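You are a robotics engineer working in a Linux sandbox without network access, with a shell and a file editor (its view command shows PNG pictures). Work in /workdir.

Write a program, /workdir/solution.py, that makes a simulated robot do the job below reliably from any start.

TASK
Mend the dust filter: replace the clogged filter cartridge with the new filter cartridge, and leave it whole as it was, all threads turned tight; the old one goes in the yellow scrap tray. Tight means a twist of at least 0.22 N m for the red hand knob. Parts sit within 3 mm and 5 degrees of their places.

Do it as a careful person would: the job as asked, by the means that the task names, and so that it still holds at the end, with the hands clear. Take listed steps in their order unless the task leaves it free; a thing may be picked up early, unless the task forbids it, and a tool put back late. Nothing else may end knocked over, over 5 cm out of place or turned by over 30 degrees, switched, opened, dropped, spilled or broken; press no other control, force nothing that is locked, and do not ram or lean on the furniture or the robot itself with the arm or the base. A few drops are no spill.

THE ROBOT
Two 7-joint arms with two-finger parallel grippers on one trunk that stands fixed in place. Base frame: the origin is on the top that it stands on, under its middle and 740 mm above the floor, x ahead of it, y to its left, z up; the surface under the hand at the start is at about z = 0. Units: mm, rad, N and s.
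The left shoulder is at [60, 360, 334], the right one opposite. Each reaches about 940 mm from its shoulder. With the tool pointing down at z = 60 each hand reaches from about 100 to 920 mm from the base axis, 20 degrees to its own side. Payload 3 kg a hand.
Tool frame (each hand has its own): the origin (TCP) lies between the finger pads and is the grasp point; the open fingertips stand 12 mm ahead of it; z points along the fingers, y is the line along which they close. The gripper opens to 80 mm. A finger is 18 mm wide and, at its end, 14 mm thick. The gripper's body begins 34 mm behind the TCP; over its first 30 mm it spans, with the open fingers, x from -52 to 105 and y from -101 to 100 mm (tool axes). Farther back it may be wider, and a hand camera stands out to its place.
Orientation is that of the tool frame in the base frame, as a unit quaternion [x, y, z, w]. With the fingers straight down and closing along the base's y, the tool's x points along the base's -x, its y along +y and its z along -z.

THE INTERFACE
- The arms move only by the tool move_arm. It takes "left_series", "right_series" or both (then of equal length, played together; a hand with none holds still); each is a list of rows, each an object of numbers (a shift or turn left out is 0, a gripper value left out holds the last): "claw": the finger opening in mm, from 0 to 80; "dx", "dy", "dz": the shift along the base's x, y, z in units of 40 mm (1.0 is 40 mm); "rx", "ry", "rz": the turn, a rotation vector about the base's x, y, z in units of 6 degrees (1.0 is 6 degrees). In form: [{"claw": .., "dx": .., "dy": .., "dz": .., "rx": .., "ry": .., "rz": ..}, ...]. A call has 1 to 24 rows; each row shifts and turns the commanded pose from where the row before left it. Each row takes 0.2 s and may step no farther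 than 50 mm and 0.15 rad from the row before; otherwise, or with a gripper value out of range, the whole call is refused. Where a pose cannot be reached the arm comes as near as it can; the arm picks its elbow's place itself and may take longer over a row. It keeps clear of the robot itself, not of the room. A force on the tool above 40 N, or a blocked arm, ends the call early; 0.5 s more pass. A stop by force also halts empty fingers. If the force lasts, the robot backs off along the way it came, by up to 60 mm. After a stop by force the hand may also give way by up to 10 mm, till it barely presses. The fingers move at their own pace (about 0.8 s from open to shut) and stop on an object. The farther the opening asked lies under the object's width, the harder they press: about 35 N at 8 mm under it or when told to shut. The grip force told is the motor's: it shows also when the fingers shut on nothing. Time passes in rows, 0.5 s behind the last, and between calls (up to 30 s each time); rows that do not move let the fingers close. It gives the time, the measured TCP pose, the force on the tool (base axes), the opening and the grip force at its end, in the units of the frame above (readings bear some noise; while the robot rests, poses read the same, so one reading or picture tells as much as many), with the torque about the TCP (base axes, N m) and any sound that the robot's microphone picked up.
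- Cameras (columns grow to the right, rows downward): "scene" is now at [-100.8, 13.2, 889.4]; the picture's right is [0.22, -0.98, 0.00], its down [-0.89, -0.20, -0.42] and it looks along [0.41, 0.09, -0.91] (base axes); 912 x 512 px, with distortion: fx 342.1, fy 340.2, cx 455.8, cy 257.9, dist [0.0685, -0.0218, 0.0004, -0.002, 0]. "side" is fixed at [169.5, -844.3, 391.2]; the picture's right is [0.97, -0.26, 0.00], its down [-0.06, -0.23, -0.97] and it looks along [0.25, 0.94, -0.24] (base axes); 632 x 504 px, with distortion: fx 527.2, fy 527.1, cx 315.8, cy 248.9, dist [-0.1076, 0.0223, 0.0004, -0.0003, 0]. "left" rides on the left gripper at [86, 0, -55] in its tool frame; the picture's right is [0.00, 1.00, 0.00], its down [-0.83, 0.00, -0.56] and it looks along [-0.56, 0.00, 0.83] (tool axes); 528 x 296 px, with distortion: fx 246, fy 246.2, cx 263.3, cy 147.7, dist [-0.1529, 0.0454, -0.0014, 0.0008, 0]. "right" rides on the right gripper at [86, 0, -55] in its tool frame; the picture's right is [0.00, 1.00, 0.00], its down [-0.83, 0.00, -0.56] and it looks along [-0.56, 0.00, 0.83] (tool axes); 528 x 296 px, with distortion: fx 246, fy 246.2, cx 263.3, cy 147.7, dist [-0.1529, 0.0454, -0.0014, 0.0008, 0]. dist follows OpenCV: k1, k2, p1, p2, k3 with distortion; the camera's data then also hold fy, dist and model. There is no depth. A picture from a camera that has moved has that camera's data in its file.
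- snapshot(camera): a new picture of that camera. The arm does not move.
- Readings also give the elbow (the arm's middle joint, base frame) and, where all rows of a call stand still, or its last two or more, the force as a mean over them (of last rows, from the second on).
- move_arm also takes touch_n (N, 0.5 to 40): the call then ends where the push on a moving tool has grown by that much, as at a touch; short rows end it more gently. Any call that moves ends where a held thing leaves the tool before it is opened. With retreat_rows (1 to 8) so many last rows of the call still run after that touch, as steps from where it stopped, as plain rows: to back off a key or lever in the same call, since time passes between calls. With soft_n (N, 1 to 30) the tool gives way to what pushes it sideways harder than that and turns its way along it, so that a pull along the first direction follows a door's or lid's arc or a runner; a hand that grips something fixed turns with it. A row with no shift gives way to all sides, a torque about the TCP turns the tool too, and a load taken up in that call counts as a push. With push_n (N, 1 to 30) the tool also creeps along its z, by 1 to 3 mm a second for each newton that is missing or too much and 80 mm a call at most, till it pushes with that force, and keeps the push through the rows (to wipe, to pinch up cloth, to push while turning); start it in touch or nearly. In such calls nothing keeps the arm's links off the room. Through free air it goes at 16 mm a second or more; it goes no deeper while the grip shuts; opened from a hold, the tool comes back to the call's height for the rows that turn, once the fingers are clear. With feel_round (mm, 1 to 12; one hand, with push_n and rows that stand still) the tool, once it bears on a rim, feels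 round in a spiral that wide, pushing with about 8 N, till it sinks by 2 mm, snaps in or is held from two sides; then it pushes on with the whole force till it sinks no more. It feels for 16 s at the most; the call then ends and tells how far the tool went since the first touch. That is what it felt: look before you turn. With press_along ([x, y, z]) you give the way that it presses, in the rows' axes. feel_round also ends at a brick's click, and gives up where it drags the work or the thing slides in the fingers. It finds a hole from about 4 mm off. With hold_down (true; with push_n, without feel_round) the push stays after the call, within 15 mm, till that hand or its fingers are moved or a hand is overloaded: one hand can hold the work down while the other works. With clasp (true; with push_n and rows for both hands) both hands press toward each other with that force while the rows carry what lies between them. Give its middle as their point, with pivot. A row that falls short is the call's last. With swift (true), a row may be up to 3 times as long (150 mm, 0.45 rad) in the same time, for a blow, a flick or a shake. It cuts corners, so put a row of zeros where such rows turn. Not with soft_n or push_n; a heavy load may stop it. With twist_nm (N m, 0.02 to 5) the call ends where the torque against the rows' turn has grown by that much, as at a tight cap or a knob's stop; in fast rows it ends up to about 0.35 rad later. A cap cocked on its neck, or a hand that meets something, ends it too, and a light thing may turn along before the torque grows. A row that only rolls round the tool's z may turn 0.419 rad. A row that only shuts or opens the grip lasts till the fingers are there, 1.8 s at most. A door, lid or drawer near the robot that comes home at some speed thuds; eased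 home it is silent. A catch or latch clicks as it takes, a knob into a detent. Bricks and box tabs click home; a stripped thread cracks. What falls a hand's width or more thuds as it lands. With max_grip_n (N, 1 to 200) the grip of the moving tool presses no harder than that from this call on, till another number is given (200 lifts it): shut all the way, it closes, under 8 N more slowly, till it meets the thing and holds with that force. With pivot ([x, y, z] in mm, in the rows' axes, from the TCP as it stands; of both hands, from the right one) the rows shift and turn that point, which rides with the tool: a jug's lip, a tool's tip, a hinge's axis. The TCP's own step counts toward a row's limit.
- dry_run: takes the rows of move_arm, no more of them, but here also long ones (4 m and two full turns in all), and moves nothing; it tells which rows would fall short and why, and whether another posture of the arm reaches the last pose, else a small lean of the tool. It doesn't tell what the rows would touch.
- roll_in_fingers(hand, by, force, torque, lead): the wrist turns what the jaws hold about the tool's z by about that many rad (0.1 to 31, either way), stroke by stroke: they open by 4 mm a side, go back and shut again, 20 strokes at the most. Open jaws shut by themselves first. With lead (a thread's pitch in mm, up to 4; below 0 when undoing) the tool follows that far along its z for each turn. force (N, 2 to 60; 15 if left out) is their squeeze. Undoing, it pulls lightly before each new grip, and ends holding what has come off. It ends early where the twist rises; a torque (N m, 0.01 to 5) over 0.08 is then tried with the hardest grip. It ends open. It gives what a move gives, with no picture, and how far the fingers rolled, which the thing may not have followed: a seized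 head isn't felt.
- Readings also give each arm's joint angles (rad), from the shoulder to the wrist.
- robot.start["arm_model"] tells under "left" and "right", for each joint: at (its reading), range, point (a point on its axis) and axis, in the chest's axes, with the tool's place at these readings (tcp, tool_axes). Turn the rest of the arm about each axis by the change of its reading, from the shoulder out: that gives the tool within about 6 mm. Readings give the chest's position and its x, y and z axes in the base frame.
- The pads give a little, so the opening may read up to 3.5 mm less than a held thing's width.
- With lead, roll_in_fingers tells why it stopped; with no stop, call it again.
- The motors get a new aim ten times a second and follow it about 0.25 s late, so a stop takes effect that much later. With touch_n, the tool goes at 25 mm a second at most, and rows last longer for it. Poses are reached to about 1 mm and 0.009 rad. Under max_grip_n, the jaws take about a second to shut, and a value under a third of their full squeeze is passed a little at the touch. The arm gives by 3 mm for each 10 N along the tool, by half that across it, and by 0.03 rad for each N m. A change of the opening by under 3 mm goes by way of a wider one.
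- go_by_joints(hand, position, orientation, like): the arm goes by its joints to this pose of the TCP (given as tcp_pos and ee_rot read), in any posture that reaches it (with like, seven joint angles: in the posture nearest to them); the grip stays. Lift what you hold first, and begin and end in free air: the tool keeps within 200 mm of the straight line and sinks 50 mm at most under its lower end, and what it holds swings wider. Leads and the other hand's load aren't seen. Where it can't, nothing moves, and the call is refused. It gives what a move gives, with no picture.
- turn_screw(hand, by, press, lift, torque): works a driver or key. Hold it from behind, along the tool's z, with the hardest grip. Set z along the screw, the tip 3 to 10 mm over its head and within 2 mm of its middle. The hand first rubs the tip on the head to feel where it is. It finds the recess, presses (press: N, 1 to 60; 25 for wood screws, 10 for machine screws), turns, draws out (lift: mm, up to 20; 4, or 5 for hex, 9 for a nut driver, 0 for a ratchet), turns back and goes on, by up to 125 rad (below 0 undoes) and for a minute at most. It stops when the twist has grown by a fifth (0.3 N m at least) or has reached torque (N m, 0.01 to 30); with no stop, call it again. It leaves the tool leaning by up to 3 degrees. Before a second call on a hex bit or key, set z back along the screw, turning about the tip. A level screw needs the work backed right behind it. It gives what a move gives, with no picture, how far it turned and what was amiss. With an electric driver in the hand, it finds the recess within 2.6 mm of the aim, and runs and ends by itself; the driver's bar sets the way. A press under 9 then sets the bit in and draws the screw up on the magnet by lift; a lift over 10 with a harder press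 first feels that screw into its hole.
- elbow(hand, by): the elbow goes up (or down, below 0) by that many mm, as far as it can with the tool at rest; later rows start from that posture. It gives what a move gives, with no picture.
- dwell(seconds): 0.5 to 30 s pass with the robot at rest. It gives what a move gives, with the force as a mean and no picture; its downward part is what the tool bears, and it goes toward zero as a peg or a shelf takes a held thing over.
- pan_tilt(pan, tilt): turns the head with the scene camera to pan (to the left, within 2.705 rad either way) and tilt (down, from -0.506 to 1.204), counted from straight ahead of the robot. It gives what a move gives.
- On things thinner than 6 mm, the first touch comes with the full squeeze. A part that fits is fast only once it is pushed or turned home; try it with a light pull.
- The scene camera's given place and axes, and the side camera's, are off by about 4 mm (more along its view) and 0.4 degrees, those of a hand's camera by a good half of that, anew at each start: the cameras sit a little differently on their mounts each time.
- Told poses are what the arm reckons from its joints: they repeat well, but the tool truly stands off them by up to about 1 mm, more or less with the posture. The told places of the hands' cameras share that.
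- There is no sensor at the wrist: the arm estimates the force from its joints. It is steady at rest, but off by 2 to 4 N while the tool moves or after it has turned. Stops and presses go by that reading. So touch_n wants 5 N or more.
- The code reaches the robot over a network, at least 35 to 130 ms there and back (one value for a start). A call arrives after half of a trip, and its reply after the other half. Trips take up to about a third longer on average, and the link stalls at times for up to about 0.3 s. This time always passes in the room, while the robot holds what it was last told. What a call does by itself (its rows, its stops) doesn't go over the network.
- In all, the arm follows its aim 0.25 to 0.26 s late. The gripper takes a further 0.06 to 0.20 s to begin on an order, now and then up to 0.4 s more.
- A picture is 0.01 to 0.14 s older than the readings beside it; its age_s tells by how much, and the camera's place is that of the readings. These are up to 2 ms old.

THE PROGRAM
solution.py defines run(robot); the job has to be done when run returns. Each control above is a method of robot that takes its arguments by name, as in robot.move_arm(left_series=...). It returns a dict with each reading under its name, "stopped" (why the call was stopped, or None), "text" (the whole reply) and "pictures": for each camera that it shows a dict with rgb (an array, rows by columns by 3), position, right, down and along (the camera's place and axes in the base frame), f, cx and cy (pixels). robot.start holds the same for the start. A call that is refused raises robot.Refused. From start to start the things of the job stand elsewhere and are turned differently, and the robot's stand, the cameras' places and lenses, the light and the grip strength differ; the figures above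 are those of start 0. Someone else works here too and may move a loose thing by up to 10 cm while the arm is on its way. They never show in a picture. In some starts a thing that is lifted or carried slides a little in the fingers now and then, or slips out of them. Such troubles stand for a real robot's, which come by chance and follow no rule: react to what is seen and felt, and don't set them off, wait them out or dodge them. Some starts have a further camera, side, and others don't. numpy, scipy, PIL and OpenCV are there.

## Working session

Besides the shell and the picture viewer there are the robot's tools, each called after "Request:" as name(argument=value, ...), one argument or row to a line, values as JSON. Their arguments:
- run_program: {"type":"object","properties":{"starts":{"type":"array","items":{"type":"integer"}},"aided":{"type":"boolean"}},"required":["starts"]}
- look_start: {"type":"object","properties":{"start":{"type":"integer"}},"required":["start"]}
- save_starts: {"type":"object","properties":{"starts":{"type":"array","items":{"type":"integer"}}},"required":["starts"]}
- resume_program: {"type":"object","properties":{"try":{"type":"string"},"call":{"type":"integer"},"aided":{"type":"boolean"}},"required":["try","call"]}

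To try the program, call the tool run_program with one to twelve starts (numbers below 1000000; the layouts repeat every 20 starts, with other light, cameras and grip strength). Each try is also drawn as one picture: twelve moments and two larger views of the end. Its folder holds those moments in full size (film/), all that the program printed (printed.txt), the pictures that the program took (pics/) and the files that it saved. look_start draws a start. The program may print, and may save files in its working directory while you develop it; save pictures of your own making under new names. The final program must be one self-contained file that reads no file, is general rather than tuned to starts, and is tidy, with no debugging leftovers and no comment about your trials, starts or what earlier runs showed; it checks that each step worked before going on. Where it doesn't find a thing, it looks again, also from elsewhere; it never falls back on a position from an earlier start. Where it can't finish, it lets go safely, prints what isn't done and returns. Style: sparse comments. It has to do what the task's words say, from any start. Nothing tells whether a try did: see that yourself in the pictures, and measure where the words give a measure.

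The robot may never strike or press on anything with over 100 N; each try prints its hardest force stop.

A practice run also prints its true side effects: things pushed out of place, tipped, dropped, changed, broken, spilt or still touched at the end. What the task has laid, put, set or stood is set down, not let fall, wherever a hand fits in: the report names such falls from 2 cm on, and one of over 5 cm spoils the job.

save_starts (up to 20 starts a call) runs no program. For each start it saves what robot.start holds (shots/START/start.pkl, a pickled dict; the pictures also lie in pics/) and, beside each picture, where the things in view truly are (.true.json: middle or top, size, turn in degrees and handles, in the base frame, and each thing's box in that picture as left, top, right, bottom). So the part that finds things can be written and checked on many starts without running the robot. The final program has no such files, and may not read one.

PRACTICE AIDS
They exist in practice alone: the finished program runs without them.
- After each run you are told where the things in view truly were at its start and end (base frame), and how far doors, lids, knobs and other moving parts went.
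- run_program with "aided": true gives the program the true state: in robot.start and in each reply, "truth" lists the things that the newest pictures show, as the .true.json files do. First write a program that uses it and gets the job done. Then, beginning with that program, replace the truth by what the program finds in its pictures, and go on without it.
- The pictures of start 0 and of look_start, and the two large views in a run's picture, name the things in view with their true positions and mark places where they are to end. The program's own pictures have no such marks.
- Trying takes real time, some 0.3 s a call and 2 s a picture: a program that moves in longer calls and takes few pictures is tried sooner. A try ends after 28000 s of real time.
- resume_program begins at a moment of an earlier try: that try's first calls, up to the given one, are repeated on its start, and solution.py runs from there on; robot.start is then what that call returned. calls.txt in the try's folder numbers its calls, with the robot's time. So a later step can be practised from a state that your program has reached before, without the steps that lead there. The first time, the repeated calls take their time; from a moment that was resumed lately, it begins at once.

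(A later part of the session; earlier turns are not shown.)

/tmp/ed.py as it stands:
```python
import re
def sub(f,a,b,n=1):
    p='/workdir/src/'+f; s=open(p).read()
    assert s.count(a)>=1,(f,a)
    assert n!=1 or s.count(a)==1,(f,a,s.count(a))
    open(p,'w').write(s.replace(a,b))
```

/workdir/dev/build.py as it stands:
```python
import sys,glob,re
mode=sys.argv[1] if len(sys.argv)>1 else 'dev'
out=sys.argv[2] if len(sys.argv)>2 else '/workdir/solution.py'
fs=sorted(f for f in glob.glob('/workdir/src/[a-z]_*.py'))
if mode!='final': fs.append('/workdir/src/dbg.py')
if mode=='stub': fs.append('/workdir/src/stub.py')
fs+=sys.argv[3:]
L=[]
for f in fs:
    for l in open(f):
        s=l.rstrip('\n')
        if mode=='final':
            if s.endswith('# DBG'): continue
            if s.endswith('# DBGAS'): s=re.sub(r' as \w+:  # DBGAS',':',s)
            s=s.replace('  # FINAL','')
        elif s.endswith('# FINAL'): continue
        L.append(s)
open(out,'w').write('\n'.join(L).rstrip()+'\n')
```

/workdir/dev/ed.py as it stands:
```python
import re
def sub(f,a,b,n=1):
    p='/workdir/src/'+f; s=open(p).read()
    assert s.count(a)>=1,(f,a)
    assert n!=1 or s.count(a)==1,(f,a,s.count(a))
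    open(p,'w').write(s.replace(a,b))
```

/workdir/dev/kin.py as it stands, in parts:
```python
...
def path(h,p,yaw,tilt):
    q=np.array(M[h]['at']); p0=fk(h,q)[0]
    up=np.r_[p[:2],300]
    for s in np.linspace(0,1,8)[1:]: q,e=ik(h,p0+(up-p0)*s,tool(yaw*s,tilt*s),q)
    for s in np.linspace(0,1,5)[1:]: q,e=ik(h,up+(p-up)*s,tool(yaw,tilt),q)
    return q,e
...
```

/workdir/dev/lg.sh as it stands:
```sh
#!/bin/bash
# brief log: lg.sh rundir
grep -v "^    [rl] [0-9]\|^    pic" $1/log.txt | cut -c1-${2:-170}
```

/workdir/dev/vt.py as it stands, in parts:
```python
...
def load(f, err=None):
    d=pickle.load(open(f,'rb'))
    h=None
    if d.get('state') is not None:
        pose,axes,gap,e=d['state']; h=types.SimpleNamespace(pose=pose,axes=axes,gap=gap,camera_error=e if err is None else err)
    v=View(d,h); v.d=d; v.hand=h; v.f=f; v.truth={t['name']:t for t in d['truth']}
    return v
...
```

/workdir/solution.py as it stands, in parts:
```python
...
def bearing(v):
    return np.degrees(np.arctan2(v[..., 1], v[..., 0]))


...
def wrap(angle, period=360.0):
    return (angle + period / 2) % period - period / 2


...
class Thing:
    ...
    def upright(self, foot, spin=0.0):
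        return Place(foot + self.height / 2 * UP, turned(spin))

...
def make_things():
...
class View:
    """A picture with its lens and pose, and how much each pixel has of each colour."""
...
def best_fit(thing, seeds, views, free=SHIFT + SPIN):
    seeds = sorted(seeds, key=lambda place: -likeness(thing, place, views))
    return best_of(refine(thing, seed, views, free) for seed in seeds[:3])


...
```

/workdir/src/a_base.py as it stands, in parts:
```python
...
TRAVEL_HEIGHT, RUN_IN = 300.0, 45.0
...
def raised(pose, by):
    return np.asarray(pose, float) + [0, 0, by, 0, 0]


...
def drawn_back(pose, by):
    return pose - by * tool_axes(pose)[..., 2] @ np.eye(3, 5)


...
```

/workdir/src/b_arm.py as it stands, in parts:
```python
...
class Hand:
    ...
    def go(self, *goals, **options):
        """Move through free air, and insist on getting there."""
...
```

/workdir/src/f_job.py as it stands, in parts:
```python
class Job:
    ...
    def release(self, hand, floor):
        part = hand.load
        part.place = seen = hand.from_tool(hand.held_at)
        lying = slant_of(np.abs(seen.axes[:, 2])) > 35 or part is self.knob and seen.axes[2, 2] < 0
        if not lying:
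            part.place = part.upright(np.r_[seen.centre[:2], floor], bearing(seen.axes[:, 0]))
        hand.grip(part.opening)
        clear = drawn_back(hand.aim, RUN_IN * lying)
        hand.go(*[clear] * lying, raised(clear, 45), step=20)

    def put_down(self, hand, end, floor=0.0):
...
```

```bash
cd /workdir && cat > /tmp/e1.py <<'EOF'
import sys; sys.path.insert(0,'dev')
from ed import sub
sub('src/f_job.py', """        clear = drawn_back(hand.aim, RUN_IN * lying)
        hand.go(*[clear] * lying, raised(clear, 45), step=20)
""", """        way = [drawn_back(hand.aim, RUN_IN)] if lying else []
        hand.go(*way, raised(way[0] if lying else hand.aim, 45), step=20)
""")
EOF
python3 /tmp/e1.py && python3 dev/build.py final && python3 -c "import solution" && ls runs | tail -15; for s in 1 9; do echo == $s; dev/lg.sh runs/026_start$s 150 | tail -60; done
```

```text
== 1
STEP find the filter 0.0
  knob [326.5, -88.6, 160.0] slant 0 spin -15 fit 0.65 ERR [-0.5, -0.6, 0.0] tilt 0 dspin 2
  leaflet [180. -42.  60.] -5 0.35
  calib [329.0, -88.1, 160.0] slant 0 spin 53 fit 0.81 ERR [2.0, -0.1, 0.0] tilt 0 dspin 0
  calib [327.0, -89.5, 160.0] slant 0 spin 54 fit 0.74 ERR [0.0, -1.5, 0.0] tilt 0 dspin 0
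  calib [326.9, -87.1, 160.0] slant 0 spin 53 fit 0.73 ERR [-0.1, 0.9, 0.0] tilt 0 dspin 0
  calib [329.6, -88.1, 160.0] slant 0 spin 54 fit 0.87 ERR [2.6, -0.1, 0.0] tilt 0 dspin 0
  calib [326.7, -89.8, 160.0] slant 0 spin -18 fit 0.86 ERR [-0.3, -1.8, 0.0] tilt 0 dspin 0
  calib [324.6, -86.4, 160.0] slant 0 spin -17 fit 0.85 ERR [-2.4, 1.6, 0.0] tilt 0 dspin 0
  unit [327.8, -87.8, 94.0] slant 0 spin 0 fit 1.00 ERR [0.8, 0.2, 0.0] tilt 0 dspin 18 [[-1.1, -0.8, -0.1, -0.0, 0.0, -0.0], [1.6, 0.9, -2.4, -0.1, -
STEP find the tray and the new cartridge 31.4
  first tray [180.1, 151.9, 17.5] slant 0 spin 118 fit 0.67 ERR [0.1, 0.9, 0.0] tilt 0 dspin -35
  first new cartridge [278.1, -200.4, 37.5] slant 0 spin 1 fit 0.53 ERR [0.1, -1.4, 0.0] tilt 0 dspin 3
STEP take the knob off 31.4
  knob [327.8, -87.8, 159.6] slant 0 spin -18 fit 0.78 ERR [0.8, 0.2, -0.4] tilt 0 dspin 0
  parking knob 0.82 [208.0, -8.0, 16.0, 107.0, 0.0]
INJECT drop knob [285. -52. 203. 163.   0.] [328. -88.   0.]
RETRY the knob slipped out of the fingers (injected) 127.2 23.9
  sighted knob [-0.7, -156.9, 16.0] slant 44 spin -111 fit 0.57 ERR [-2.7, -0.9, 1.5] tilt 41 dspin 4
  stance knob [1.4, -155.7, 16.0] slant 44 spin -103 fit 0.85 ERR [-0.6, 0.3, 1.5] tilt 41 dspin 12
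  askew knob [2.2, -155.0, 18.0] slant 42 spin -115 fit 0.90 ERR [0.2, 1.0, 3.5] tilt 41 dspin 0
STEP take the bowl off 148.3
  locate bowl [327.3, -87.3, 94.0] slant 0 spin 27 fit 0.55 ERR [0.3, 0.7, 0.0] tilt 0 dspin -26
  pinpoint bowl [327.3, -87.4, 94.0] slant 0 spin 27 fit 0.55 ERR [0.3, 0.6, 0.0] tilt 0 dspin -26
  loose bowl 1.0 right [327.0, -87.0, 148.0, -36.0, 30.0] 108 30
  plan clogged cartridge 2.17 ('right', [328.0, -88.0, 104.0, -14.0, 55.0], [180.0, 152.0, 68.0, -23.0, 55.0])
  plan new cartridge 2.51 ('right', [278.0, -200.0, 64.0, -44.0, 55.0], [328.0, -88.0, 104.0, -14.0, 55.0])
  parking bowl 0.96 [168.0, -68.0, 108.0, 50.0, 30.0]
RETRY the bowl slipped out of the fingers 167.5 142.4
  sighted bowl [326.0, -88.0, 102.0] slant 0 spin 17 fit 0.26 ERR [-1.0, -1.0, 8.0] tilt 0 dspin 32
  stance bowl [327.3, -87.2, 94.0] slant 0 spin 2 fit 0.37 ERR [0.3, -0.2, 0.0] tilt 0 dspin 17
  askew bowl [330.2, -83.9, 92.6] slant 5 spin -1 fit 0.41 ERR [3.2, 3.1, -1.4] tilt 0 dspin 13
  locate bowl [327.2, -86.7, 94.0] slant 0 spin 25 fit 0.55 ERR [0.2, 0.3, 0.0] tilt 0 dspin -31
  pinpoint bowl [327.3, -86.9, 94.0] slant 0 spin 25 fit 0.55 ERR [0.3, 0.1, 0.0] tilt 0 dspin -31
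  loose bowl 1.0 right [327.0, -87.0, 148.0, -34.0, 30.0] 108 30
  plan clogged cartridge 2.17 ('right', [328.0, -88.0, 104.0, -14.0, 55.0], [180.0, 152.0, 68.0, -23.0, 55.0])
  plan new cartridge 2.51 ('right', [278.0, -200.0, 64.0, -44.0, 55.0], [328.0, -88.0, 104.0, -14.0, 55.0])
  parking bowl 0.96 [168.0, -68.0, 108.0, 50.0, 30.0]
  down bowl -0.2
STEP put the clogged cartridge in the tray 215.3
  plan clogged cartridge 2.17 ('right', [328.0, -88.0, 104.0, -14.0, 55.0], [180.0, 152.0, 68.0, -23.0, 55.0])
  plan clogged cartridge 2.17 ('right', [328.0, -88.0, 104.0, -14.0, 55.0], [180.0, 152.0, 68.0, -23.0, 55.0])
  locate clogged cartridge [327.8, -87.6, 77.5] slant 0 spin -2 fit 0.82 ERR [0.8, 0.4, 0.0] tilt 0 dspin 15
  pinpoint clogged cartridge [327.8, -87.6, 77.5] slant 0 spin -2 fit 0.82 ERR [0.8, 0.4, 0.0] tilt 0 dspin 15
  down clogged cartridge -0.1
  locate clogged cartridge [178.8, 151.9, 41.5] slant 0 spin 25 fit 0.86 ERR [0.8, -0.1, 0.0] tilt 0 dspin -20
  pinpoint clogged cartridge [178.8, 151.9, 41.5] slant 0 spin 25 fit 0.86 ERR [0.8, -0.1, 0.0] tilt 0 dspin -20
  tray [179.6, 152.1, 17.5] slant 0 spin 118 fit 0.62 ERR [-0.4, 1.1, 0.0] tilt 0 dspin -35
STEP stand the knob and the bowl ready 242.0
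== 9
  askew knob [57.9, 64.9, 16.3] slant 48 spin 160 fit 0.90 ERR [-1.1, -0.1, 0.8] tilt 47 dspin 6
STEP take the bowl off 159.1
  locate bowl [327.1, 11.8, 94.0] slant 0 spin 8 fit 0.53 ERR [0.1, -0.2, 0.0] tilt 0 dspin 26
  pinpoint bowl [327.0, 11.9, 94.0] slant 0 spin 8 fit 0.53 ERR [-0.0, -0.1, 0.0] tilt 0 dspin 26
  loose bowl 1.0 right [327.0, 12.0, 148.0, -72.0, 30.0] 108 30
  plan clogged cartridge 2.32 ('left', [328.0, 13.0, 104.0, -62.0, 55.0], [221.0, 238.0, 68.0, -87.0, 55.0])
  plan new cartridge 3.75 ('right', [335.0, -219.0, 64.0, 37.0, 55.0], [328.0, 13.0, 104.0, 44.0, 55.0])
  parking bowl 0.95 [168.0, -67.0, 108.0, 50.0, 30.0]
  down bowl 1.6
STEP put the clogged cartridge in the tray 188.7
  plan clogged cartridge 2.32 ('left', [328.0, 13.0, 104.0, -62.0, 55.0], [221.0, 238.0, 68.0, -87.0, 55.0])
  plan clogged cartridge 2.32 ('left', [328.0, 13.0, 104.0, -62.0, 55.0], [221.0, 238.0, 68.0, -87.0, 55.0])
  locate clogged cartridge [328.4, 12.5, 77.5] slant 0 spin 10 fit 0.79 ERR [1.4, 0.5, 0.0] tilt 0 dspin 28
  pinpoint clogged cartridge [328.4, 12.5, 77.5] slant 0 spin 10 fit 0.79 ERR [1.4, 0.5, 0.0] tilt 0 dspin 28
INJECT drop clogged cartridge [254. 194. 251. -82.  55.] [328.  13.   0.]
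RETRY the clogged cartridge slipped out of the fingers (injected) 194.0 211.3
  sighted tray [220.3, 237.3, 17.5] slant 0 spin 50 fit 0.50 ERR [1.3, 2.3, 0.0] tilt 0 dspin 34
  sighted clogged cartridge [174.2, 224.8, 28.0] slant 90 spin 134 fit 0.50 ERR [-1.8, 0.8, -4.0] tilt 90 dspin -29
  stance clogged cartridge [173.9, 224.7, 28.0] slant 90 spin 134 fit 0.59 ERR [-2.1, 0.7, -4.0] tilt 90 dspin -29
  askew clogged cartridge [175.0, 223.8, 31.8] slant 90 spin 54 fit 0.67 ERR [-1.0, -0.2, -0.2] tilt 90 dspin 34
STEP stand the knob and the bowl ready 240.8
  locate knob [58.1, 65.3, 16.3] slant 48 spin 161 fit 0.93 ERR [-0.9, 0.3, 0.8] tilt 47 dspin 7
  pinpoint knob [58.1, 65.3, 16.3] slant 48 spin 161 fit 0.93 ERR [-0.9, 0.3, 0.8] tilt 47 dspin 7
  loose knob -2.89 right [57.0, 68.0, 19.0, 4.0, 46.0] 16 45
RETRY the right hand did not get through 252.7 226.5
  sighted knob [57.9, 64.6, 16.0] slant 44 spin 157 fit 0.68 ERR [-1.1, -0.4, 0.5] tilt 47 dspin 3
  stance knob [57.8, 65.4, 16.0] slant 43 spin 159 fit 0.85 ERR [-1.2, 0.4, 0.5] tilt 47 dspin 5
  askew knob [57.7, 65.2, 16.1] slant 48 spin 160 fit 0.91 ERR [-1.3, 0.2, 0.6] tilt 47 dspin 6
  drag knob right 1.79 [58. 65. 51. 36. 40.] [45. -5.  0.  0.  0.]
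RETRY no hand could take the knob where it was 302.4 266.7
  sighted knob [67.3, 63.6, 16.0] slant 43 spin 147 fit 0.63 ERR [1.3, -1.4, 1.0] tilt 40 dspin -4
  stance knob [63.2, 65.0, 16.0] slant 44 spin 97 fit 0.70 ERR [-2.8, -0.0, 1.0] tilt 40 dspin 17
  askew knob [65.2, 64.2, 15.8] slant 41 spin 85 fit 0.92 ERR [-0.8, -0.8, 0.8] tilt 40 dspin 5
  locate knob [65.3, 64.6, 15.8] slant 41 spin 84 fit 0.95 ERR [-0.7, -0.4, 0.8] tilt 40 dspin 4
  pinpoint knob [65.3, 64.6, 15.8] slant 41 spin 84 fit 0.95 ERR [-0.7, -0.4, 0.8] tilt 40 dspin 4
  loose knob -2.22 right [66.0, 67.0, 19.0, 29.0, 46.0] 16 45
  parking knob 0.74 [128.0, 53.0, 19.0, 61.0, 45.0]
  down knob -0.2
  stance knob [128.6, 52.4, 15.8] slant 41 spin 118 fit 0.93 ERR [-0.4, -0.6, 0.8] tilt 40 dspin 4
  askew knob [128.4, 52.3, 15.7] slant 42 spin 120 fit 0.94 ERR [-0.6, -0.7, 0.7] tilt 40 dspin 6
RETRY the knob does not stand upright yet 379.3 316.7
  sighted knob [128.5, 51.4, 16.0] slant 43 spin 171 fit 0.63 ERR [-0.5, -1.6, 1.0] tilt 40 dspin -14
  stance knob [126.3, 51.9, 16.0] slant 44 spin 132 fit 0.74 ERR [-2.7, -1.1, 1.0] tilt 40 dspin 18
  askew knob [128.4, 52.1, 15.6] slant 42 spin 119 fit 0.94 ERR [-0.6, -0.9, 0.6] tilt 40 dspin 5
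  locate knob [128.4, 52.2, 15.6] slant 42 spin 120 fit 0.95 ERR [-0.6, -0.8, 0.6] tilt 40 dspin 6
  pinpoint knob [128.4, 52.2, 15.6] slant 42 spin 120 fit 0.95 ERR [-0.6, -0.8, 0.6] tilt 40 dspin 6
  loose knob -1.74 right [127.0, 55.0, 19.0, 79.0, 30.0] 16 30
  parking knob 0.85 [148.0, 53.0, 19.0, 68.0, 30.0]
  down knob -0.2
  stance knob [148.8, 51.0, 15.7] slant 42 spin 109 fit 0.89 ERR [-0.2, 1.0, 0.7] tilt 40 dspin 6
  askew knob [149.1, 51.1, 16.9] slant 42 spin 108 fit 0.90 ERR [0.1, 1.1, 1.9] tilt 40 dspin 5
RETRY the knob does not stand upright yet 448.6 462.8
  sighted knob [149.1, 49.4, 16.0] slant 44 spin 138 fit 0.63 ERR [0.1, -0.6, 1.0] tilt 40 dspin 35
  stance knob [146.8, 51.1, 16.0] slant 44 spin 120 fit 0.71 ERR [-2.2, 1.1, 1.0] tilt 40 dspin 17
  askew knob [149.3, 51.2, 17.0] slant 43 spin 108 fit 0.90 ERR [0.3, 1.2, 2.0] tilt 40 dspin 5
  locate knob [148.3, 50.1, 17.0] slant 43 spin 107 fit 0.93 ERR [-0.7, 0.1, 2.0] tilt 40 dspin 4
  pinpoint knob [148.3, 50.1, 17.0] slant 43 spin 107 fit 0.93 ERR [-0.7, 0.1, 2.0] tilt 40 dspin 4
  loose knob 0.06 right [147.0, 53.0, 20.0, 88.0, 30.0] 16 -13
  parking knob 0.67 [188.0, 53.0, 18.0, 213.0, -13.0]
  down knob 1.3Traceback (most recent call last):
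  File "/tmp/e1.py", line 3, in <module>
    sub('src/f_job.py', """        clear = drawn_back(hand.aim, RUN_IN * lying)
    ~~~^^^^^^^^^^^^^^^^^^^^^^^^^^^^^^^^^^^^^^^^^^^^^^^^^^^^^^^^^^^^^^^^^^^^^^^^
            hand.go(*[clear] * lying, raised(clear, 45), step=20)
            ^^^^^^^^^^^^^^^^^^^^^^^^^^^^^^^^^^^^^^^^^^^^^^^^^^^^^
    """, """        way = [drawn_back(hand.aim, RUN_IN)] if lying else []
    ^^^^^^^^^^^^^^^^^^^^^^^^^^^^^^^^^^^^^^^^^^^^^^^^^^^^^^^^^^^^^^^^^^^^^
            hand.go(*way, raised(way[0] if lying else hand.aim, 45), step=20)
            ^^^^^^^^^^^^^^^^^^^^^^^^^^^^^^^^^^^^^^^^^^^^^^^^^^^^^^^^^^^^^^^^^
    """)
    ^^^^
  File "/workdir/dev/ed.py", line 3, in sub
    p='/workdir/src/'+f; s=open(p).read()
                           ~~~~^^^
FileNotFoundError: [Errno 2] No such file or directory: '/workdir/src/src/f_job.py'
```

```bash
cd /workdir && sed -i "s#'src/f_job.py'#'f_job.py'#" /tmp/e1.py && python3 /tmp/e1.py && python3 dev/build.py final && python3 -c "import solution" && wc -l solution.py && grep -n "DBG\|note(\|inject\|spoil" solution.py | head; tail -12 runs/026_start1/printed.txt; dev/lg.sh runs/026_start1 150 | tail -3
```

```text
1361 solution.py
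280:        self.note(robot.start)
287:    def note(self, reply):
318:            self.note(reply)
397:        self.note(reply)
Trying again: the knob slipped out of the fingers (injected).
Trying again: the bowl slipped out of the fingers.
Stopped: no hand gets at the knob. Not done: stand the knob and the bowl ready; fit the new cartridge; put the bowl back; screw the knob on and tighten it; clear the hands.
  pinpoint clogged cartridge [178.8, 151.9, 41.5] slant 0 spin 25 fit 0.86 ERR [0.8, -0.1, 0.0] tilt 0 dspin -20
  tray [179.6, 152.1, 17.5] slant 0 spin 118 fit 0.62 ERR [-0.4, 1.1, 0.0] tilt 0 dspin -35
STEP stand the knob and the bowl ready 242.0
```

Request:
run_program(
  starts=[60,61],
)

```text
start 60: the program ran to its end; ended at 779 s after 442 calls; force stops 0; side effects: none; picture: runs/027_start60/film.png
truly, at the start (base frame, mm): new filter cartridge middle [254.0, -293.0, 38.0], turned -88.0 degrees; filter bowl middle [327.0, 12.0, 94.0], turned -90.0 degrees; red hand knob middle [327.0, 11.0, 160.0], turned -90.0 degrees; clogged filter cartridge middle [327.0, 12.0, 78.0], turned -90.0 degrees; tray top [316.0, 268.0, 4.0], turned -107.0 degrees; leaflet middle [608.0, -29.0, 133.0], turned -91.0 degrees; yellow scrap tray middle [316.0, 268.0, 18.0], turned -107.0 degrees
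truly, at the end (base frame, mm): new filter cartridge middle [327.0, 12.0, 78.0], turned -93.0 degrees; filter bowl middle [327.0, 12.0, 94.0], turned -46.0 degrees; red hand knob middle [328.0, 12.0, 160.0], turned 12.0 degrees; clogged filter cartridge middle [315.0, 269.0, 42.0], turned -77.0 degrees; tray top [316.0, 268.0, 4.0], turned -107.0 degrees; yellow scrap tray middle [316.0, 268.0, 18.0], turned -107.0 degrees
Trying again: the knob did not run down its thread.
The knob is tight: it bore 0.65 N m.
The filter is mended.

start 61: the program ran to its end; ended at 439 s after 235 calls; force stops 0; side effects: none; picture: runs/027_start61/film.png
truly, at the start (base frame, mm): new filter cartridge middle [278.0, -199.0, 38.0], turned 142.0 degrees; filter bowl middle [327.0, -88.0, 94.0], turned -90.0 degrees; red hand knob middle [327.0, -89.0, 160.0], turned -90.0 degrees; clogged filter cartridge middle [327.0, -88.0, 78.0], turned -90.0 degrees; tray top [180.0, 151.0, 4.0], turned -62.0 degrees; leaflet middle [600.0, -138.0, 133.0], turned -94.0 degrees
truly, at the end (base frame, mm): new filter cartridge middle [327.0, -88.0, 78.0], turned 171.0 degrees; filter bowl middle [328.0, -88.0, 94.0], turned -48.0 degrees; red hand knob middle [327.0, -89.0, 160.0], turned -107.0 degrees; clogged filter cartridge middle [182.0, 151.0, 42.0], turned -99.0 degrees; tray top [180.0, 151.0, 4.0], turned -62.0 degrees
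The knob is tight: it bore 0.58 N m.
The filter is mended.
```

```bash
cd /workdir && cp solution.py dev/final_0145.py && ls runs/027_start60 runs/027_start60/pics | head -120; grep -n "" runs/027_start60/calls.txt | sed -n 150,330p | cut -c1-170
```

```text
runs/027_start60:
calls.txt
film
film.png
pics
printed.txt
solution.py

runs/027_start60/pics:
000_left.json
000_left.png
000_right.json
000_right.png
000_scene.json
000_scene.png
000_side.json
000_side.png
003_right.json
003_right.png
007_left.json
007_left.png
013_left.json
013_left.png
015_left.json
015_left.png
017_left.json
017_left.png
026_right.json
026_right.png
028_right.json
028_right.png
030_right.json
030_right.png
033_right.json
033_right.png
084_right.json
084_right.png
103_left.json
103_left.png
119_left.json
119_left.png
126_right.json
126_right.png
130_right.json
130_right.png
134_right.json
134_right.png
139_right.json
139_right.png
144_right.json
144_right.png
148_right.json
148_right.png
152_right.json
152_right.png
158_right.json
158_right.png
162_right.json
162_right.png
167_right.json
167_right.png
171_right.json
171_right.png
175_right.json
175_right.png
182_right.json
182_right.png
189_right.json
189_right.png
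195_right.json
195_right.png
202_right.json
202_right.png
208_right.json
208_right.png
215_right.json
215_right.png
221_right.json
221_right.png
228_right.json
228_right.png
234_right.json
234_right.png
241_right.json
241_right.png
247_right.json
247_right.png
254_right.json
254_right.png
260_right.json
260_right.png
267_right.json
267_right.png
273_right.json
273_right.png
280_right.json
280_right.png
294_right.json
294_right.png
301_right.json
301_right.png
306_right.json
306_right.png
309_left.json
309_left.png
315_right.json
315_right.png
317_right.json
317_right.png
319_right.json
319_right.png
321_right.json
321_right.png
364_right.json
364_right.png
368_right.json
368_right.png
371_right.json
371_right.png
375_right.json
150:150 282.1 s move_arm
151:151 284.4 s move_arm
152:152 289.8 s move_arm
153:153 291.2 s move_arm
154:154 293.3 s move_arm
155:155 293.4 s snapshot
156:156 294.3 s move_arm
157:157 296.5 s move_arm
158:158 298.8 s move_arm
159:159 300.2 s move_arm
160:160 302.4 s move_arm
161:161 302.4 s snapshot
162:162 303.4 s move_arm
163:163 305.7 s move_arm
164:164 307.9 s move_arm
165:165 309.3 s move_arm
166:166 311.4 s move_arm
167:167 311.5 s snapshot
168:168 312.4 s move_arm
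169:169 314.8 s move_arm
170:170 316.9 s move_arm
171:171 318.3 s move_arm
172:172 320.5 s move_arm
173:173 320.5 s snapshot
174:174 321.5 s move_arm
175:175 323.6 s move_arm
176:176 325.8 s move_arm
177:177 327.4 s move_arm
178:178 329.5 s move_arm
179:179 329.6 s snapshot
180:180 330.5 s move_arm
181:181 332.9 s move_arm
182:182 338.2 s move_arm
183:183 339.8 s move_arm
184:184 342.1 s move_arm
185:185 342.2 s snapshot
186:186 343.1 s move_arm
187:187 345.5 s move_arm
188:188 347.6 s move_arm
189:189 349.0 s move_arm
190:190 351.2 s move_arm
191:191 351.2 s snapshot
192:192 352.1 s move_arm
193:193 354.5 s move_arm
194:194 356.7 s move_arm
195:195 358.1 s move_arm
196:196 360.4 s move_arm
197:197 360.4 s snapshot
198:198 361.3 s move_arm
199:199 363.7 s move_arm
200:200 365.8 s move_arm
201:201 367.4 s move_arm
202:202 369.6 s move_arm
203:203 369.6 s snapshot
204:204 370.5 s move_arm
205:205 372.9 s move_arm
206:206 375.3 s move_arm
207:207 376.8 s move_arm
208:208 379.0 s move_arm
209:209 379.1 s snapshot
210:210 380.0 s move_arm
211:211 382.4 s move_arm
212:212 384.5 s move_arm
213:213 385.9 s move_arm
214:214 388.1 s move_arm
215:215 388.2 s snapshot
216:216 389.1 s move_arm
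217:217 391.4 s move_arm
218:218 392.9 s move_arm
219:219 394.4 s move_arm
220:220 396.6 s move_arm
221:221 396.7 s snapshot
222:222 397.6 s move_arm
223:223 399.9 s move_arm
224:224 403.2 s move_arm
225:225 404.9 s move_arm
226:226 407.9 s move_arm
227:227 408.0 s snapshot
228:228 409.3 s move_arm
229:229 411.7 s move_arm
230:230 416.7 s move_arm
231:231 417.7 s move_arm
232:232 422.5 s move_arm
233:233 422.5 s snapshot
234:234 423.5 s move_arm
235:235 426.0 s move_arm
236:236 427.2 s move_arm
237:237 428.8 s move_arm
238:238 430.4 s move_arm
239:239 430.5 s snapshot
240:240 431.6 s move_arm
241:241 433.3 s move_arm
242:242 434.4 s move_arm
243:243 435.6 s move_arm
244:244 436.8 s move_arm
245:245 437.9 s move_arm
246:246 439.1 s move_arm
247:247 440.2 s move_arm
248:248 441.4 s move_arm
249:249 442.6 s move_arm
250:250 443.8 s move_arm
251:251 445.5 s move_arm
252:252 446.3 s move_arm
253:253 446.4 s snapshot
254:254 447.7 s move_arm
255:255 450.0 s move_arm
256:256 451.2 s move_arm
257:257 452.6 s move_arm
258:258 454.2 s move_arm
259:259 454.2 s snapshot
260:260 455.9 s move_arm
261:261 457.9 s move_arm
262:262 462.7 s go_by_joints
263:263 463.6 s move_arm
264:264 463.7 s snapshot
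265:265 465.2 s go_by_joints
266:266 466.1 s move_arm
267:267 466.2 s snapshot
268:268 469.1 s go_by_joints
269:269 470.0 s move_arm
270:270 473.0 s go_by_joints
271:271 474.1 s move_arm
272:272 474.2 s snapshot
273:273 475.8 s move_arm
274:274 475.9 s snapshot
275:275 477.5 s move_arm
276:276 477.5 s snapshot
277:277 482.6 s move_arm
278:278 482.7 s snapshot
279:279 484.1 s move_arm
280:280 486.3 s move_arm
281:281 487.1 s move_arm
282:282 488.7 s move_arm
283:283 491.1 s move_arm
284:284 495.6 s move_arm
285:285 497.9 s move_arm
286:286 502.2 s move_arm
287:287 504.6 s move_arm
288:288 509.0 s move_arm
289:289 511.4 s move_arm
290:290 515.6 s move_arm
291:291 518.0 s move_arm
292:292 522.3 s move_arm
293:293 524.6 s move_arm
294:294 528.9 s move_arm
295:295 531.3 s move_arm
296:296 535.7 s move_arm
297:297 538.3 s move_arm
298:298 542.6 s move_arm
299:299 544.9 s move_arm
300:300 549.0 s move_arm
301:301 551.4 s move_arm
302:302 555.8 s move_arm
303:303 558.2 s move_arm
304:304 562.5 s move_arm
305:305 564.8 s move_arm
306:306 569.1 s move_arm
307:307 571.4 s move_arm
308:308 572.7 s move_arm
309:309 578.1 s move_arm
310:310 580.2 s move_arm
311:311 582.9 s move_arm
312:312 583.9 s move_arm
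313:313 585.0 s move_arm
314:314 587.1 s move_arm
315:315 589.2 s go_by_joints
316:316 590.5 s move_arm
317:317 590.6 s snapshot
318:318 592.2 s move_arm
319:319 595.7 s move_arm
320:320 597.3 s move_arm
321:321 597.4 s snapshot
322:322 599.8 s move_arm
323:323 600.6 s move_arm
324:324 600.6 s snapshot
325:325 607.6 s move_arm
326:326 608.6 s move_arm
327:327 609.8 s move_arm
328:328 609.8 s snapshot
329:329 611.3 s move_arm
330:330 613.0 s go_by_joints
```

```bash
cd /workdir && ls runs/027_start60/pics/*.png | xargs -n1 basename | tr '\n' ' '; python3 - <<'EOF'
from PIL import Image, ImageDraw
import glob
names=['228','234','241','247','254','260','267','273','280','294','301','306']
W,H=528,296
im=Image.new('RGB',(W*3,H*4))
for i,n in enumerate(names):
    p=Image.open(glob.glob(f'runs/027_start60/pics/{n}_*.png')[0]).convert('RGB'); ImageDraw.Draw(p).text((5,5),n,fill=(255,255,0))
    im.paste(p,((i%3)*W,(i//3)*H))
im.save('/tmp/m.png')
EOF
cat runs/027_start60/pics/280_right.json | head -40
```

```text
000_left.png 000_right.png 000_scene.png 000_side.png 003_right.png 007_left.png 013_left.png 015_left.png 017_left.png 026_right.png 028_right.png 030_right.png 033_right.png 084_right.png 103_left.png 119_left.png 126_right.png 130_right.png 134_right.png 139_right.png 144_right.png 148_right.png 152_right.png 158_right.png 162_right.png 167_right.png 171_right.png 175_right.png 182_right.png 189_right.png 195_right.png 202_right.png 208_right.png 215_right.png 221_right.png 228_right.png 234_right.png 241_right.png 247_right.png 254_right.png 260_right.png 267_right.png 273_right.png 280_right.png 294_right.png 301_right.png 306_right.png 309_left.png 315_right.png 317_right.png 319_right.png 321_right.png 364_right.png 368_right.png 371_right.png 375_right.png 379_right.png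 385_right.png 388_right.png 393_right.png 399_right.png 406_right.png 412_right.png 418_right.png 424_right.png 431_right.png 437_right.png 443_right.png 449_right.png 456_right.png 462_right.png 468_right.png 474_right.png 491_right.png {"position": [410.1, 34.0, 221.0], "right": [0.2373, -0.9714, 0.0041], "down": [-0.8053, -0.1944, 0.5601], "along": [-0.5432, -0.1362, -0.8285], "f": 246.0, "cx": 263.3, "cy": 147.7, "fy": 246.2, "dist": [-0.1529, 0.0454, -0.0014, 0.0008, 0], "model": "radial", "age_s": 0.067}
```

View /tmp/m.png

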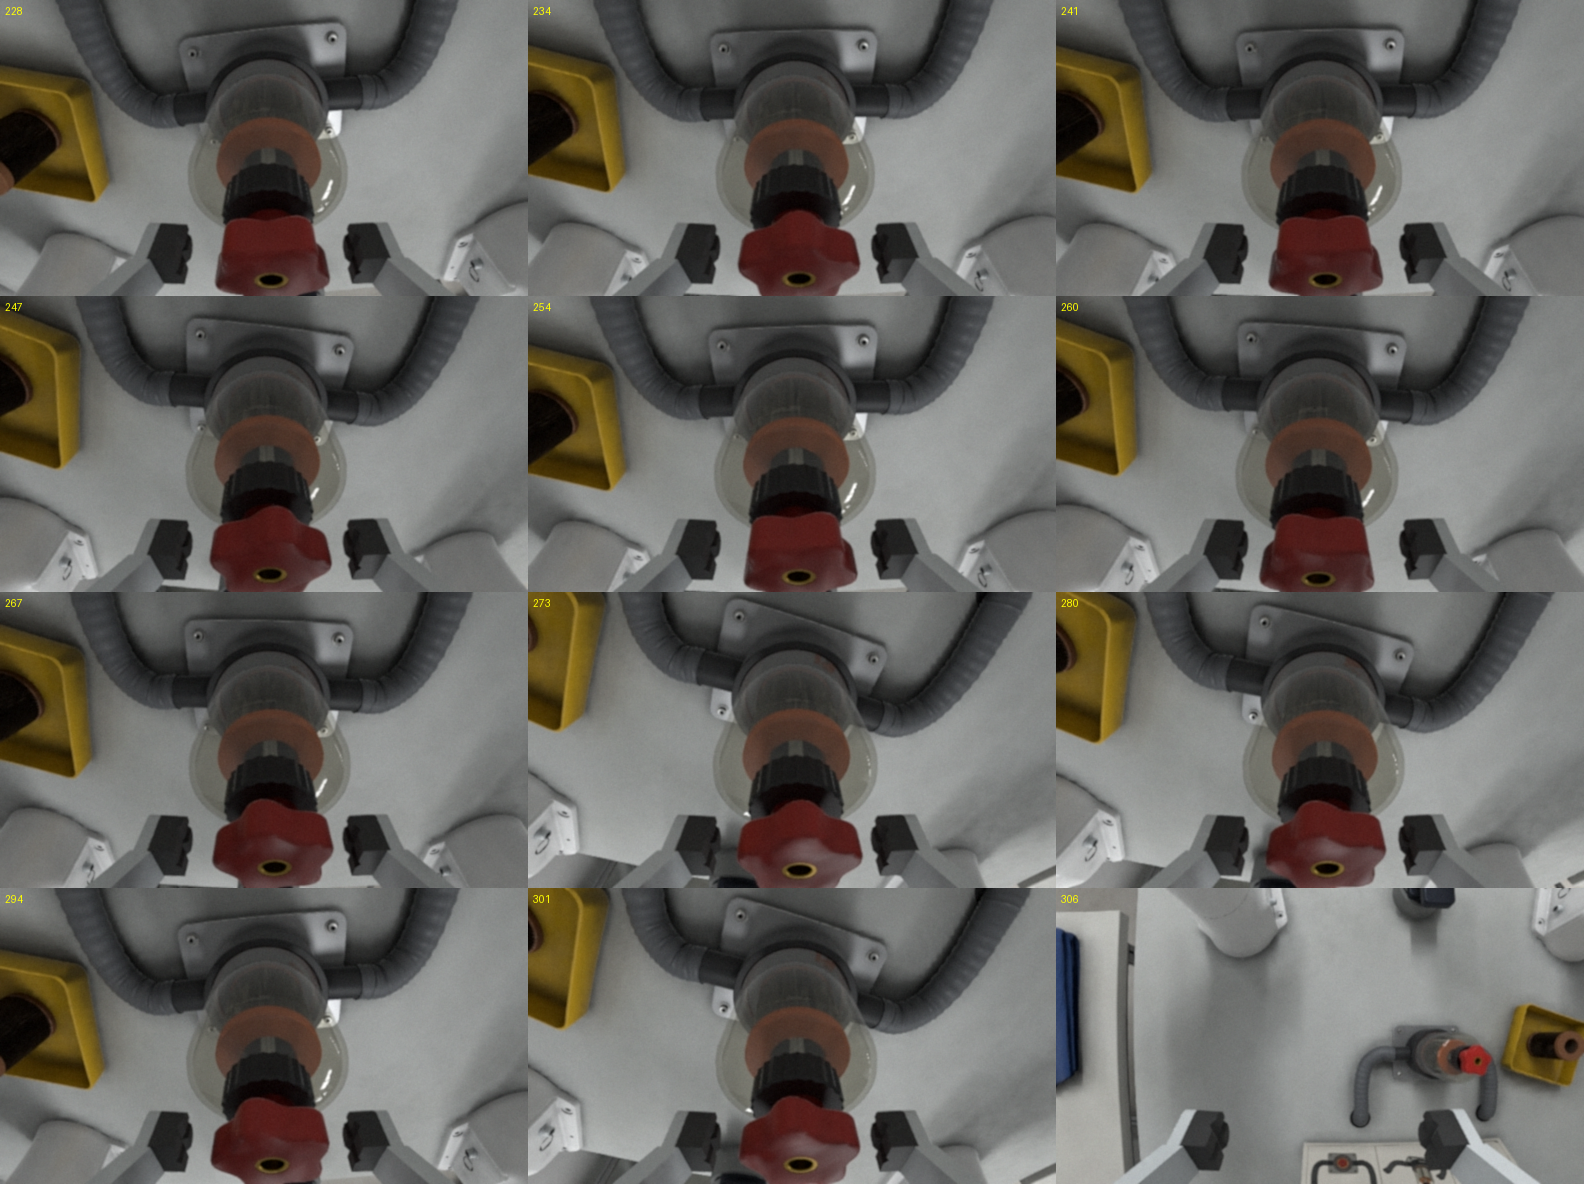

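```bash
cd /workdir && cat > /tmp/h60.py <<'EOF'
import sys, json, glob, numpy as np
sys.path.insert(0,'/workdir')
from PIL import Image
import solution as S
from types import SimpleNamespace as NS
d=sys.argv[1]; unit=np.array([float(sys.argv[2]),float(sys.argv[3]),0])
knob=S.make_things()[0]
for f in sorted(glob.glob(d+'/pics/*_right.json')):
    n=int(f.split('/')[-1][:3])
    if n<int(sys.argv[4]) or n>int(sys.argv[5]): continue
    p=json.load(open(f)); p['rgb']=np.array(Image.open(f[:-4]+'png').convert('RGB'))
    fr=np.array([p['right'],p['down'],p['along']])
    loc=np.array([[0,1,0],[-0.83,0,-0.56],[-0.56,0,0.83]]); loc/=np.linalg.norm(loc,axis=1)[:,None]
    axes=fr.T@loc
    tcp=np.array(p['position'])-axes@[86,0,-55]
    h=NS(camera_error=np.zeros(6),gap=63,pose=np.r_[tcp,0,0],axes=axes)
    v=S.View(p,h)
    seeds=[knob.upright(unit+(148+l)*S.UP,s) for l in range(0,13,3) for s in knob.spins]
    pl,fit=S.best_fit(knob,seeds,[v],S.HEIGHT+S.SPIN)
    print(n,np.round(tcp,1),round(S.bearing(axes[:,1])-90),round(pl.centre[2]-160,1),round(S.wrap(S.bearing(pl.axes[:,0]),72)),round(fit,2))
EOF
python3 /tmp/h60.py runs/027_start60 327 12 175 495 2>&1 | awk '$NF>0.3'
```

```text
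175 [325.4  12.  170.9] -170 11.9 -19 0.52
182 [328.5  12.9 172.3] -169 11.3 1 0.62
189 [327.9  12.9 170.9] -177 10.4 -27 0.5
195 [328.7  13.1 170.9] -181 10.7 -2 0.55
202 [327.9  13.1 170.6] -183 9.3 35 0.51
208 [328.   13.2 169.8] -182 9.4 0 0.55
215 [328.1  13.2 169.4] -182 8.2 31 0.47
221 [327.9  13.  168.4] -181 8.0 -1 0.52
228 [327.3  13.4 167.6] -186 7.0 30 0.43
234 [328.   13.2 167.6] -181 6.6 2 0.5
241 [327.8  13.4 166.7] -181 5.7 -34 0.57
247 [327.7  12.8 166.2] -173 4.9 -4 0.51
254 [328.1  13.  164.9] -182 4.2 35 0.43
260 [328.   10.1 164.3] -175 4.4 -28 0.46
267 [326.1  14.2 166.1] -178 4.6 20 0.46
273 [325.5  13.  164.9] -163 4.4 17 0.45
280 [326.6  13.4 166.1] -166 4.4 30 0.48
294 [326.6  13.5 165.9] -185 4.9 21 0.4
301 [326.8  13.6 166.5] -163 4.7 29 0.43
306 [ 330.7 -199.8  400. ] 0 11.0 27 0.72
315 [327.7  13.1 252.4] -233 1.4 31 0.69
317 [328.3  12.8 252.6] 37 0.6 31 0.66
319 [328.5  11.8 252.3] -53 1.7 27 0.69
321 [327.5  12.5 208.2] 10 3.2 30 0.49
393 [325.   12.  171.4] -170 12.2 -18 0.55
399 [327.4  12.6 173.1] -169 11.5 0 0.56
406 [327.2  12.9 172.3] -178 10.7 -27 0.54
412 [327.   13.3 170.9] -178 10.3 4 0.54
418 [327.9  13.  171.4] -179 9.5 -35 0.52
424 [327.1  12.8 170.9] -177 9.0 4 0.52
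431 [327.2  13.4 169.5] -177 7.9 -26 0.52
437 [326.9  12.9 168.3] -177 7.8 5 0.49
443 [327.2  13.2 168.7] -177 6.7 -26 0.48
449 [327.8  12.8 167.8] -177 6.7 6 0.46
456 [327.3  13.3 166.8] -180 5.7 35 0.46
462 [327.2  12.9 165.6] -176 5.6 7 0.48
468 [327.1  13.1 166.1] -175 4.6 -25 0.45
474 [327.8  13.  166.8] -173 4.4 30 0.52
491 [328.1  13.3 166.7] -186 4.4 12 0.47
```

```bash
cd /workdir && sed -n 258,293p src/f_job.py; cat dev/tp.py | head -70; dev/lg.sh runs/026_start13 150 | grep -v "calib\|pinpoint\|plan\|stroke" | tail -50
```

```text
        note('  plan', part.name, round(best[0], 2), best[1] and (best[1][0].name, np.round(best[1][1]).tolist(), np.round(best[1][2]).tolist()))  # DBG
        return best[1]

    def loose_grasp(self, part):
        """The grasp that takes the part however it lies, and rights it best; or None."""
        grasps = []
        leans = [part.lean] if part.mounted and part in (self.old, self.new) else LEANS
        for hold, hand in product(part.holds, self.hands):
            axis = hold.way * part.place.axes[:, 2]
            slant, point = slant_of(axis), part.along(hold.level)
            sideways = 9 < slant < 165
            point[2] = max(point[2], 17) + 4 * (sideways and part is not self.knob)
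            line, period = (bearing(axis), 180) if sideways else (part.spin, 36 if part is self.knob else 18)
            poses = hand.arm.poses_round(point, leans, line, 18)
            poses[:, :3] += hold.side * heading(poses[:, 3] + 90)
            toward = heading(poses[:, 3]) @ axis > 0 if sideways else poses[:, 4] > 10
            upright = poses[:, 4] + (slant > 9) * np.where(toward, -slant, slant)
            ends = np.clip(upright + hold.rest, hold.leans[0], hold.leans[1] + 17 * (slant > 135))
            tilt, askew = np.abs(upright + hold.rest - ends), np.abs(wrap(poses[:, 3] - line, period))
            fits = (np.abs(upright) <= hold.widest) & (tilt < 16) & (askew < (1 if part is self.bowl else 20))
            if part is self.knob:
                fits[:], ends = True, np.where(askew < 20, ends, np.clip(poses[:, 4], *hold.leans))
            if not fits.any():
                continue
            score = np.full(len(poses), -1.0)
            obstacles = self.bench.obstacles(hand, part, part.mounted)
            score[fits] = np.min([self.bench.rate(hand, drawn_back(poses[fits], back), obstacles, part.opening, -2)
                                  for back in {0, RUN_IN * bool(hold.side)}], 0)
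            worth = np.minimum(score, 0.9) - np.maximum(np.abs(upright + hold.rest - ends) - 8, 0) / 25 - askew / 60
            worth += 0.1 * (hand is self.turner) - np.abs(ends - part.lean) / 200 - hold.rest / 90
            i = np.where(score > 0, worth, -np.inf).argmax()
            if score[i] > 0:
                grasps.append(Grasp(hand, poses[i], hold, ends[i], worth[i]))
        return max(grasps, key=lambda grasp: grasp.worth, default=None)

    def prospect(self, part, place):
"""offline planning helpers"""
import sys, glob, pickle, json, types, time
import numpy as np
src=''.join(open(f).read() for f in sorted(glob.glob('/workdir/src/[a-f]_*.py')))
exec(compile(src,'src','exec'))
VERB=[False]
def note(*a):
    if VERB[0]: print(*a)
def describe(*a): return ''
DBG={}
def make(s):
    st=pickle.load(open(f'/workdir/shots/{s}/start.pkl','rb'))
    tr={}
    for f in glob.glob(f'/workdir/shots/{s}/pics/*.true.json'): tr.update({t['name']:t for t in json.load(open(f))['things']})
    job=Job(types.SimpleNamespace(start=st))
    b=job.bench
    job.set_unit(np.array(tr['filter bowl']['centre'],float))
    t=tr.get('leaflet')
    b.leaflet.place=b.leaflet.upright(np.array(t['centre'])*(1,1,0)-96.5*heading(t['yaw']+90.),t['yaw']+90.) if t else b.leaflet.upright(b.unit+(170,0,0))
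    t=tr.get('tray') or tr['yellow scrap tray']
    b.tray.place=b.tray.upright(np.array(t.get('top',t.get('centre')),float)*(1,1,0),t['yaw'])
    job.new.place=job.new.upright(np.array(tr['new filter cartridge']['centre'],float)*(1,1,0))
    job.choose_turner()
    return job
STEP find the tray and the new cartridge 32.9
  first tray [231.0, 180.1, 17.5] slant 0 spin 96 fit 0.63 ERR [-1.0, 1.1, 0.0] tilt 0 dspin 35
  first new cartridge [264.5, -216.5, 37.5] slant 0 spin -5 fit 0.50 ERR [-0.5, -1.5, 0.0] tilt 0 dspin -20
STEP take the knob off 32.9
  knob [325.9, -87.6, 160.1] slant 0 spin 55 fit 0.77 ERR [-1.1, 0.4, 0.1] tilt 0 dspin 1
  parking knob 0.81 [206.0, -8.0, 16.0, -32.0, 0.0]
INJECT drop knob [296. -61. 203. 110.   0.] [326. -88.   0.]
RETRY the knob slipped out of the fingers (injected) 124.2 25.6
  sighted knob [246.0, -99.6, 12.0] slant 180 spin -160 fit 0.56 ERR [-1.0, 0.4, 0.0] tilt 180 dspin 0
  stance knob [246.1, -99.9, 12.0] slant 180 spin -160 fit 0.74 ERR [-0.9, 0.1, 0.0] tilt 180 dspin 0
  askew knob [245.8, -100.0, 9.6] slant 177 spin -160 fit 0.78 ERR [-1.2, -0.0, -2.4] tilt 180 dspin 0
STEP take the bowl off 153.4
  locate bowl [327.0, -88.9, 94.0] slant 0 spin -4 fit 0.51 ERR [0.0, -0.9, 0.0] tilt 0 dspin 13
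  loose bowl 1.0 right [326.0, -89.0, 148.0, -18.0, 30.0] 108 30
  parking bowl 1.31 [166.0, -8.0, 109.0, 43.0, 30.0]
  down bowl 0.0
STEP put the clogged cartridge in the tray 179.9
  locate clogged cartridge [326.9, -88.6, 77.5] slant 0 spin 9 fit 0.89 ERR [-0.1, -0.6, 0.0] tilt 0 dspin 27
  down clogged cartridge -0.6
  locate clogged cartridge [231.2, 180.2, 41.5] slant 0 spin -3 fit 0.78 ERR [-0.8, -0.8, 0.0] tilt 0 dspin -34
  tray [233.1, 177.0, 17.5] slant 0 spin 97 fit 0.57 ERR [1.1, -2.0, 0.0] tilt 0 dspin -35
STEP stand the knob and the bowl ready 204.8
  locate knob [244.8, -100.3, 12.0] slant 180 spin -162 fit 0.60 ERR [-2.2, -0.3, 0.0] tilt 180 dspin -1
  loose knob -4.52 right [245.0, -100.0, 17.0, 162.0, 0.0] 16 62
  parking knob 0.76 [406.0, -368.0, 33.0, -61.0, 62.0]
  down knob -0.5
  stance knob [394.4, -329.8, 12.0] slant 180 spin 178 fit 0.79 ERR [-1.6, -0.8, 0.0] tilt 180 dspin 0
  askew knob [394.2, -329.9, 13.5] slant 179 spin 179 fit 0.83 ERR [-1.8, -0.9, 1.5] tilt 180 dspin 0
RETRY the knob does not stand upright yet 251.0 138.0
  sighted knob [395.1, -330.5, 12.0] slant 180 spin -107 fit 0.55 ERR [-0.9, -1.5, 0.0] tilt 180 dspin 1
  stance knob [394.5, -329.5, 12.0] slant 180 spin -108 fit 0.81 ERR [-1.5, -0.5, 0.0] tilt 180 dspin 0
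  askew knob [394.3, -329.4, 12.8] slant 179 spin -108 fit 0.82 ERR [-1.7, -0.4, 0.8] tilt 180 dspin 0
  locate knob [392.5, -329.0, 12.0] slant 180 spin -108 fit 0.82 ERR [-3.5, 0.0, 0.0] tilt 180 dspin 0
  loose knob -3.27 right [393.0, -329.0, 17.0, 143.0, -16.0] 16 62
  parking knob 0.82 [426.0, -428.0, 33.0, -20.0, 62.0]
  down knob -0.8
  stance knob [458.0, -446.8, 16.0] slant 44 spin -2 fit 0.78 ERR [-1.0, 1.2, 1.0] tilt 49 dspin 22
  askew knob [457.5, -446.3, 17.3] slant 50 spin 0 fit 0.90 ERR [-1.5, 1.7, 2.3] tilt 49 dspin 25
RETRY the knob does not stand upright yet 319.2 266.7
  sighted knob [310.1, -116.8, 19.0] slant 89 spin -29 fit 0.19 ERR [-148.9, 331.2, 4.0] tilt 49 dspin -4
  stance knob [306.3, -111.4, 19.0] slant 89 spin -45 fit 0.15 ERR [-152.7, 336.6, 4.0] tilt 49 dspin -20
  askew knob [303.7, -109.4, 23.5] slant 80 spin -64 fit 0.20 ERR [-155.3, 338.6, 8.5] tilt 49 dspin 32
  sighted knob [313.5, -39.7, 12.0] slant 179 spin -141 fit 0.07 ERR [-145.5, 408.3, -3.0] tilt 49 dspin 27
  sighted knob [458.9, -447.0, 16.0] slant 44 spin -1 fit 0.75 ERR [-0.1, 1.0, 1.0] tilt 49 dspin 23
  stance knob [458.3, -447.1, 16.0] slant 44 spin -4 fit 0.79 ERR [-0.7, 0.9, 1.0] tilt 49 dspin 20
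  askew knob [457.9, -446.8, 17.3] slant 50 spin 0 fit 0.89 ERR [-1.1, 1.2, 2.3] tilt 49 dspin 24
  locate knob [458.5, -447.1, 17.3] slant 50 spin -1 fit 0.86 ERR [-0.5, 0.9, 2.3] tilt 49 dspin 23
  loose knob 0.98 right [461.0, -449.0, 20.0, -50.0, 46.0] 16 -4
  parking knob 0.94 [446.0, -448.0, 16.0, -83.0, -4.0]
  down knob 1.7
```

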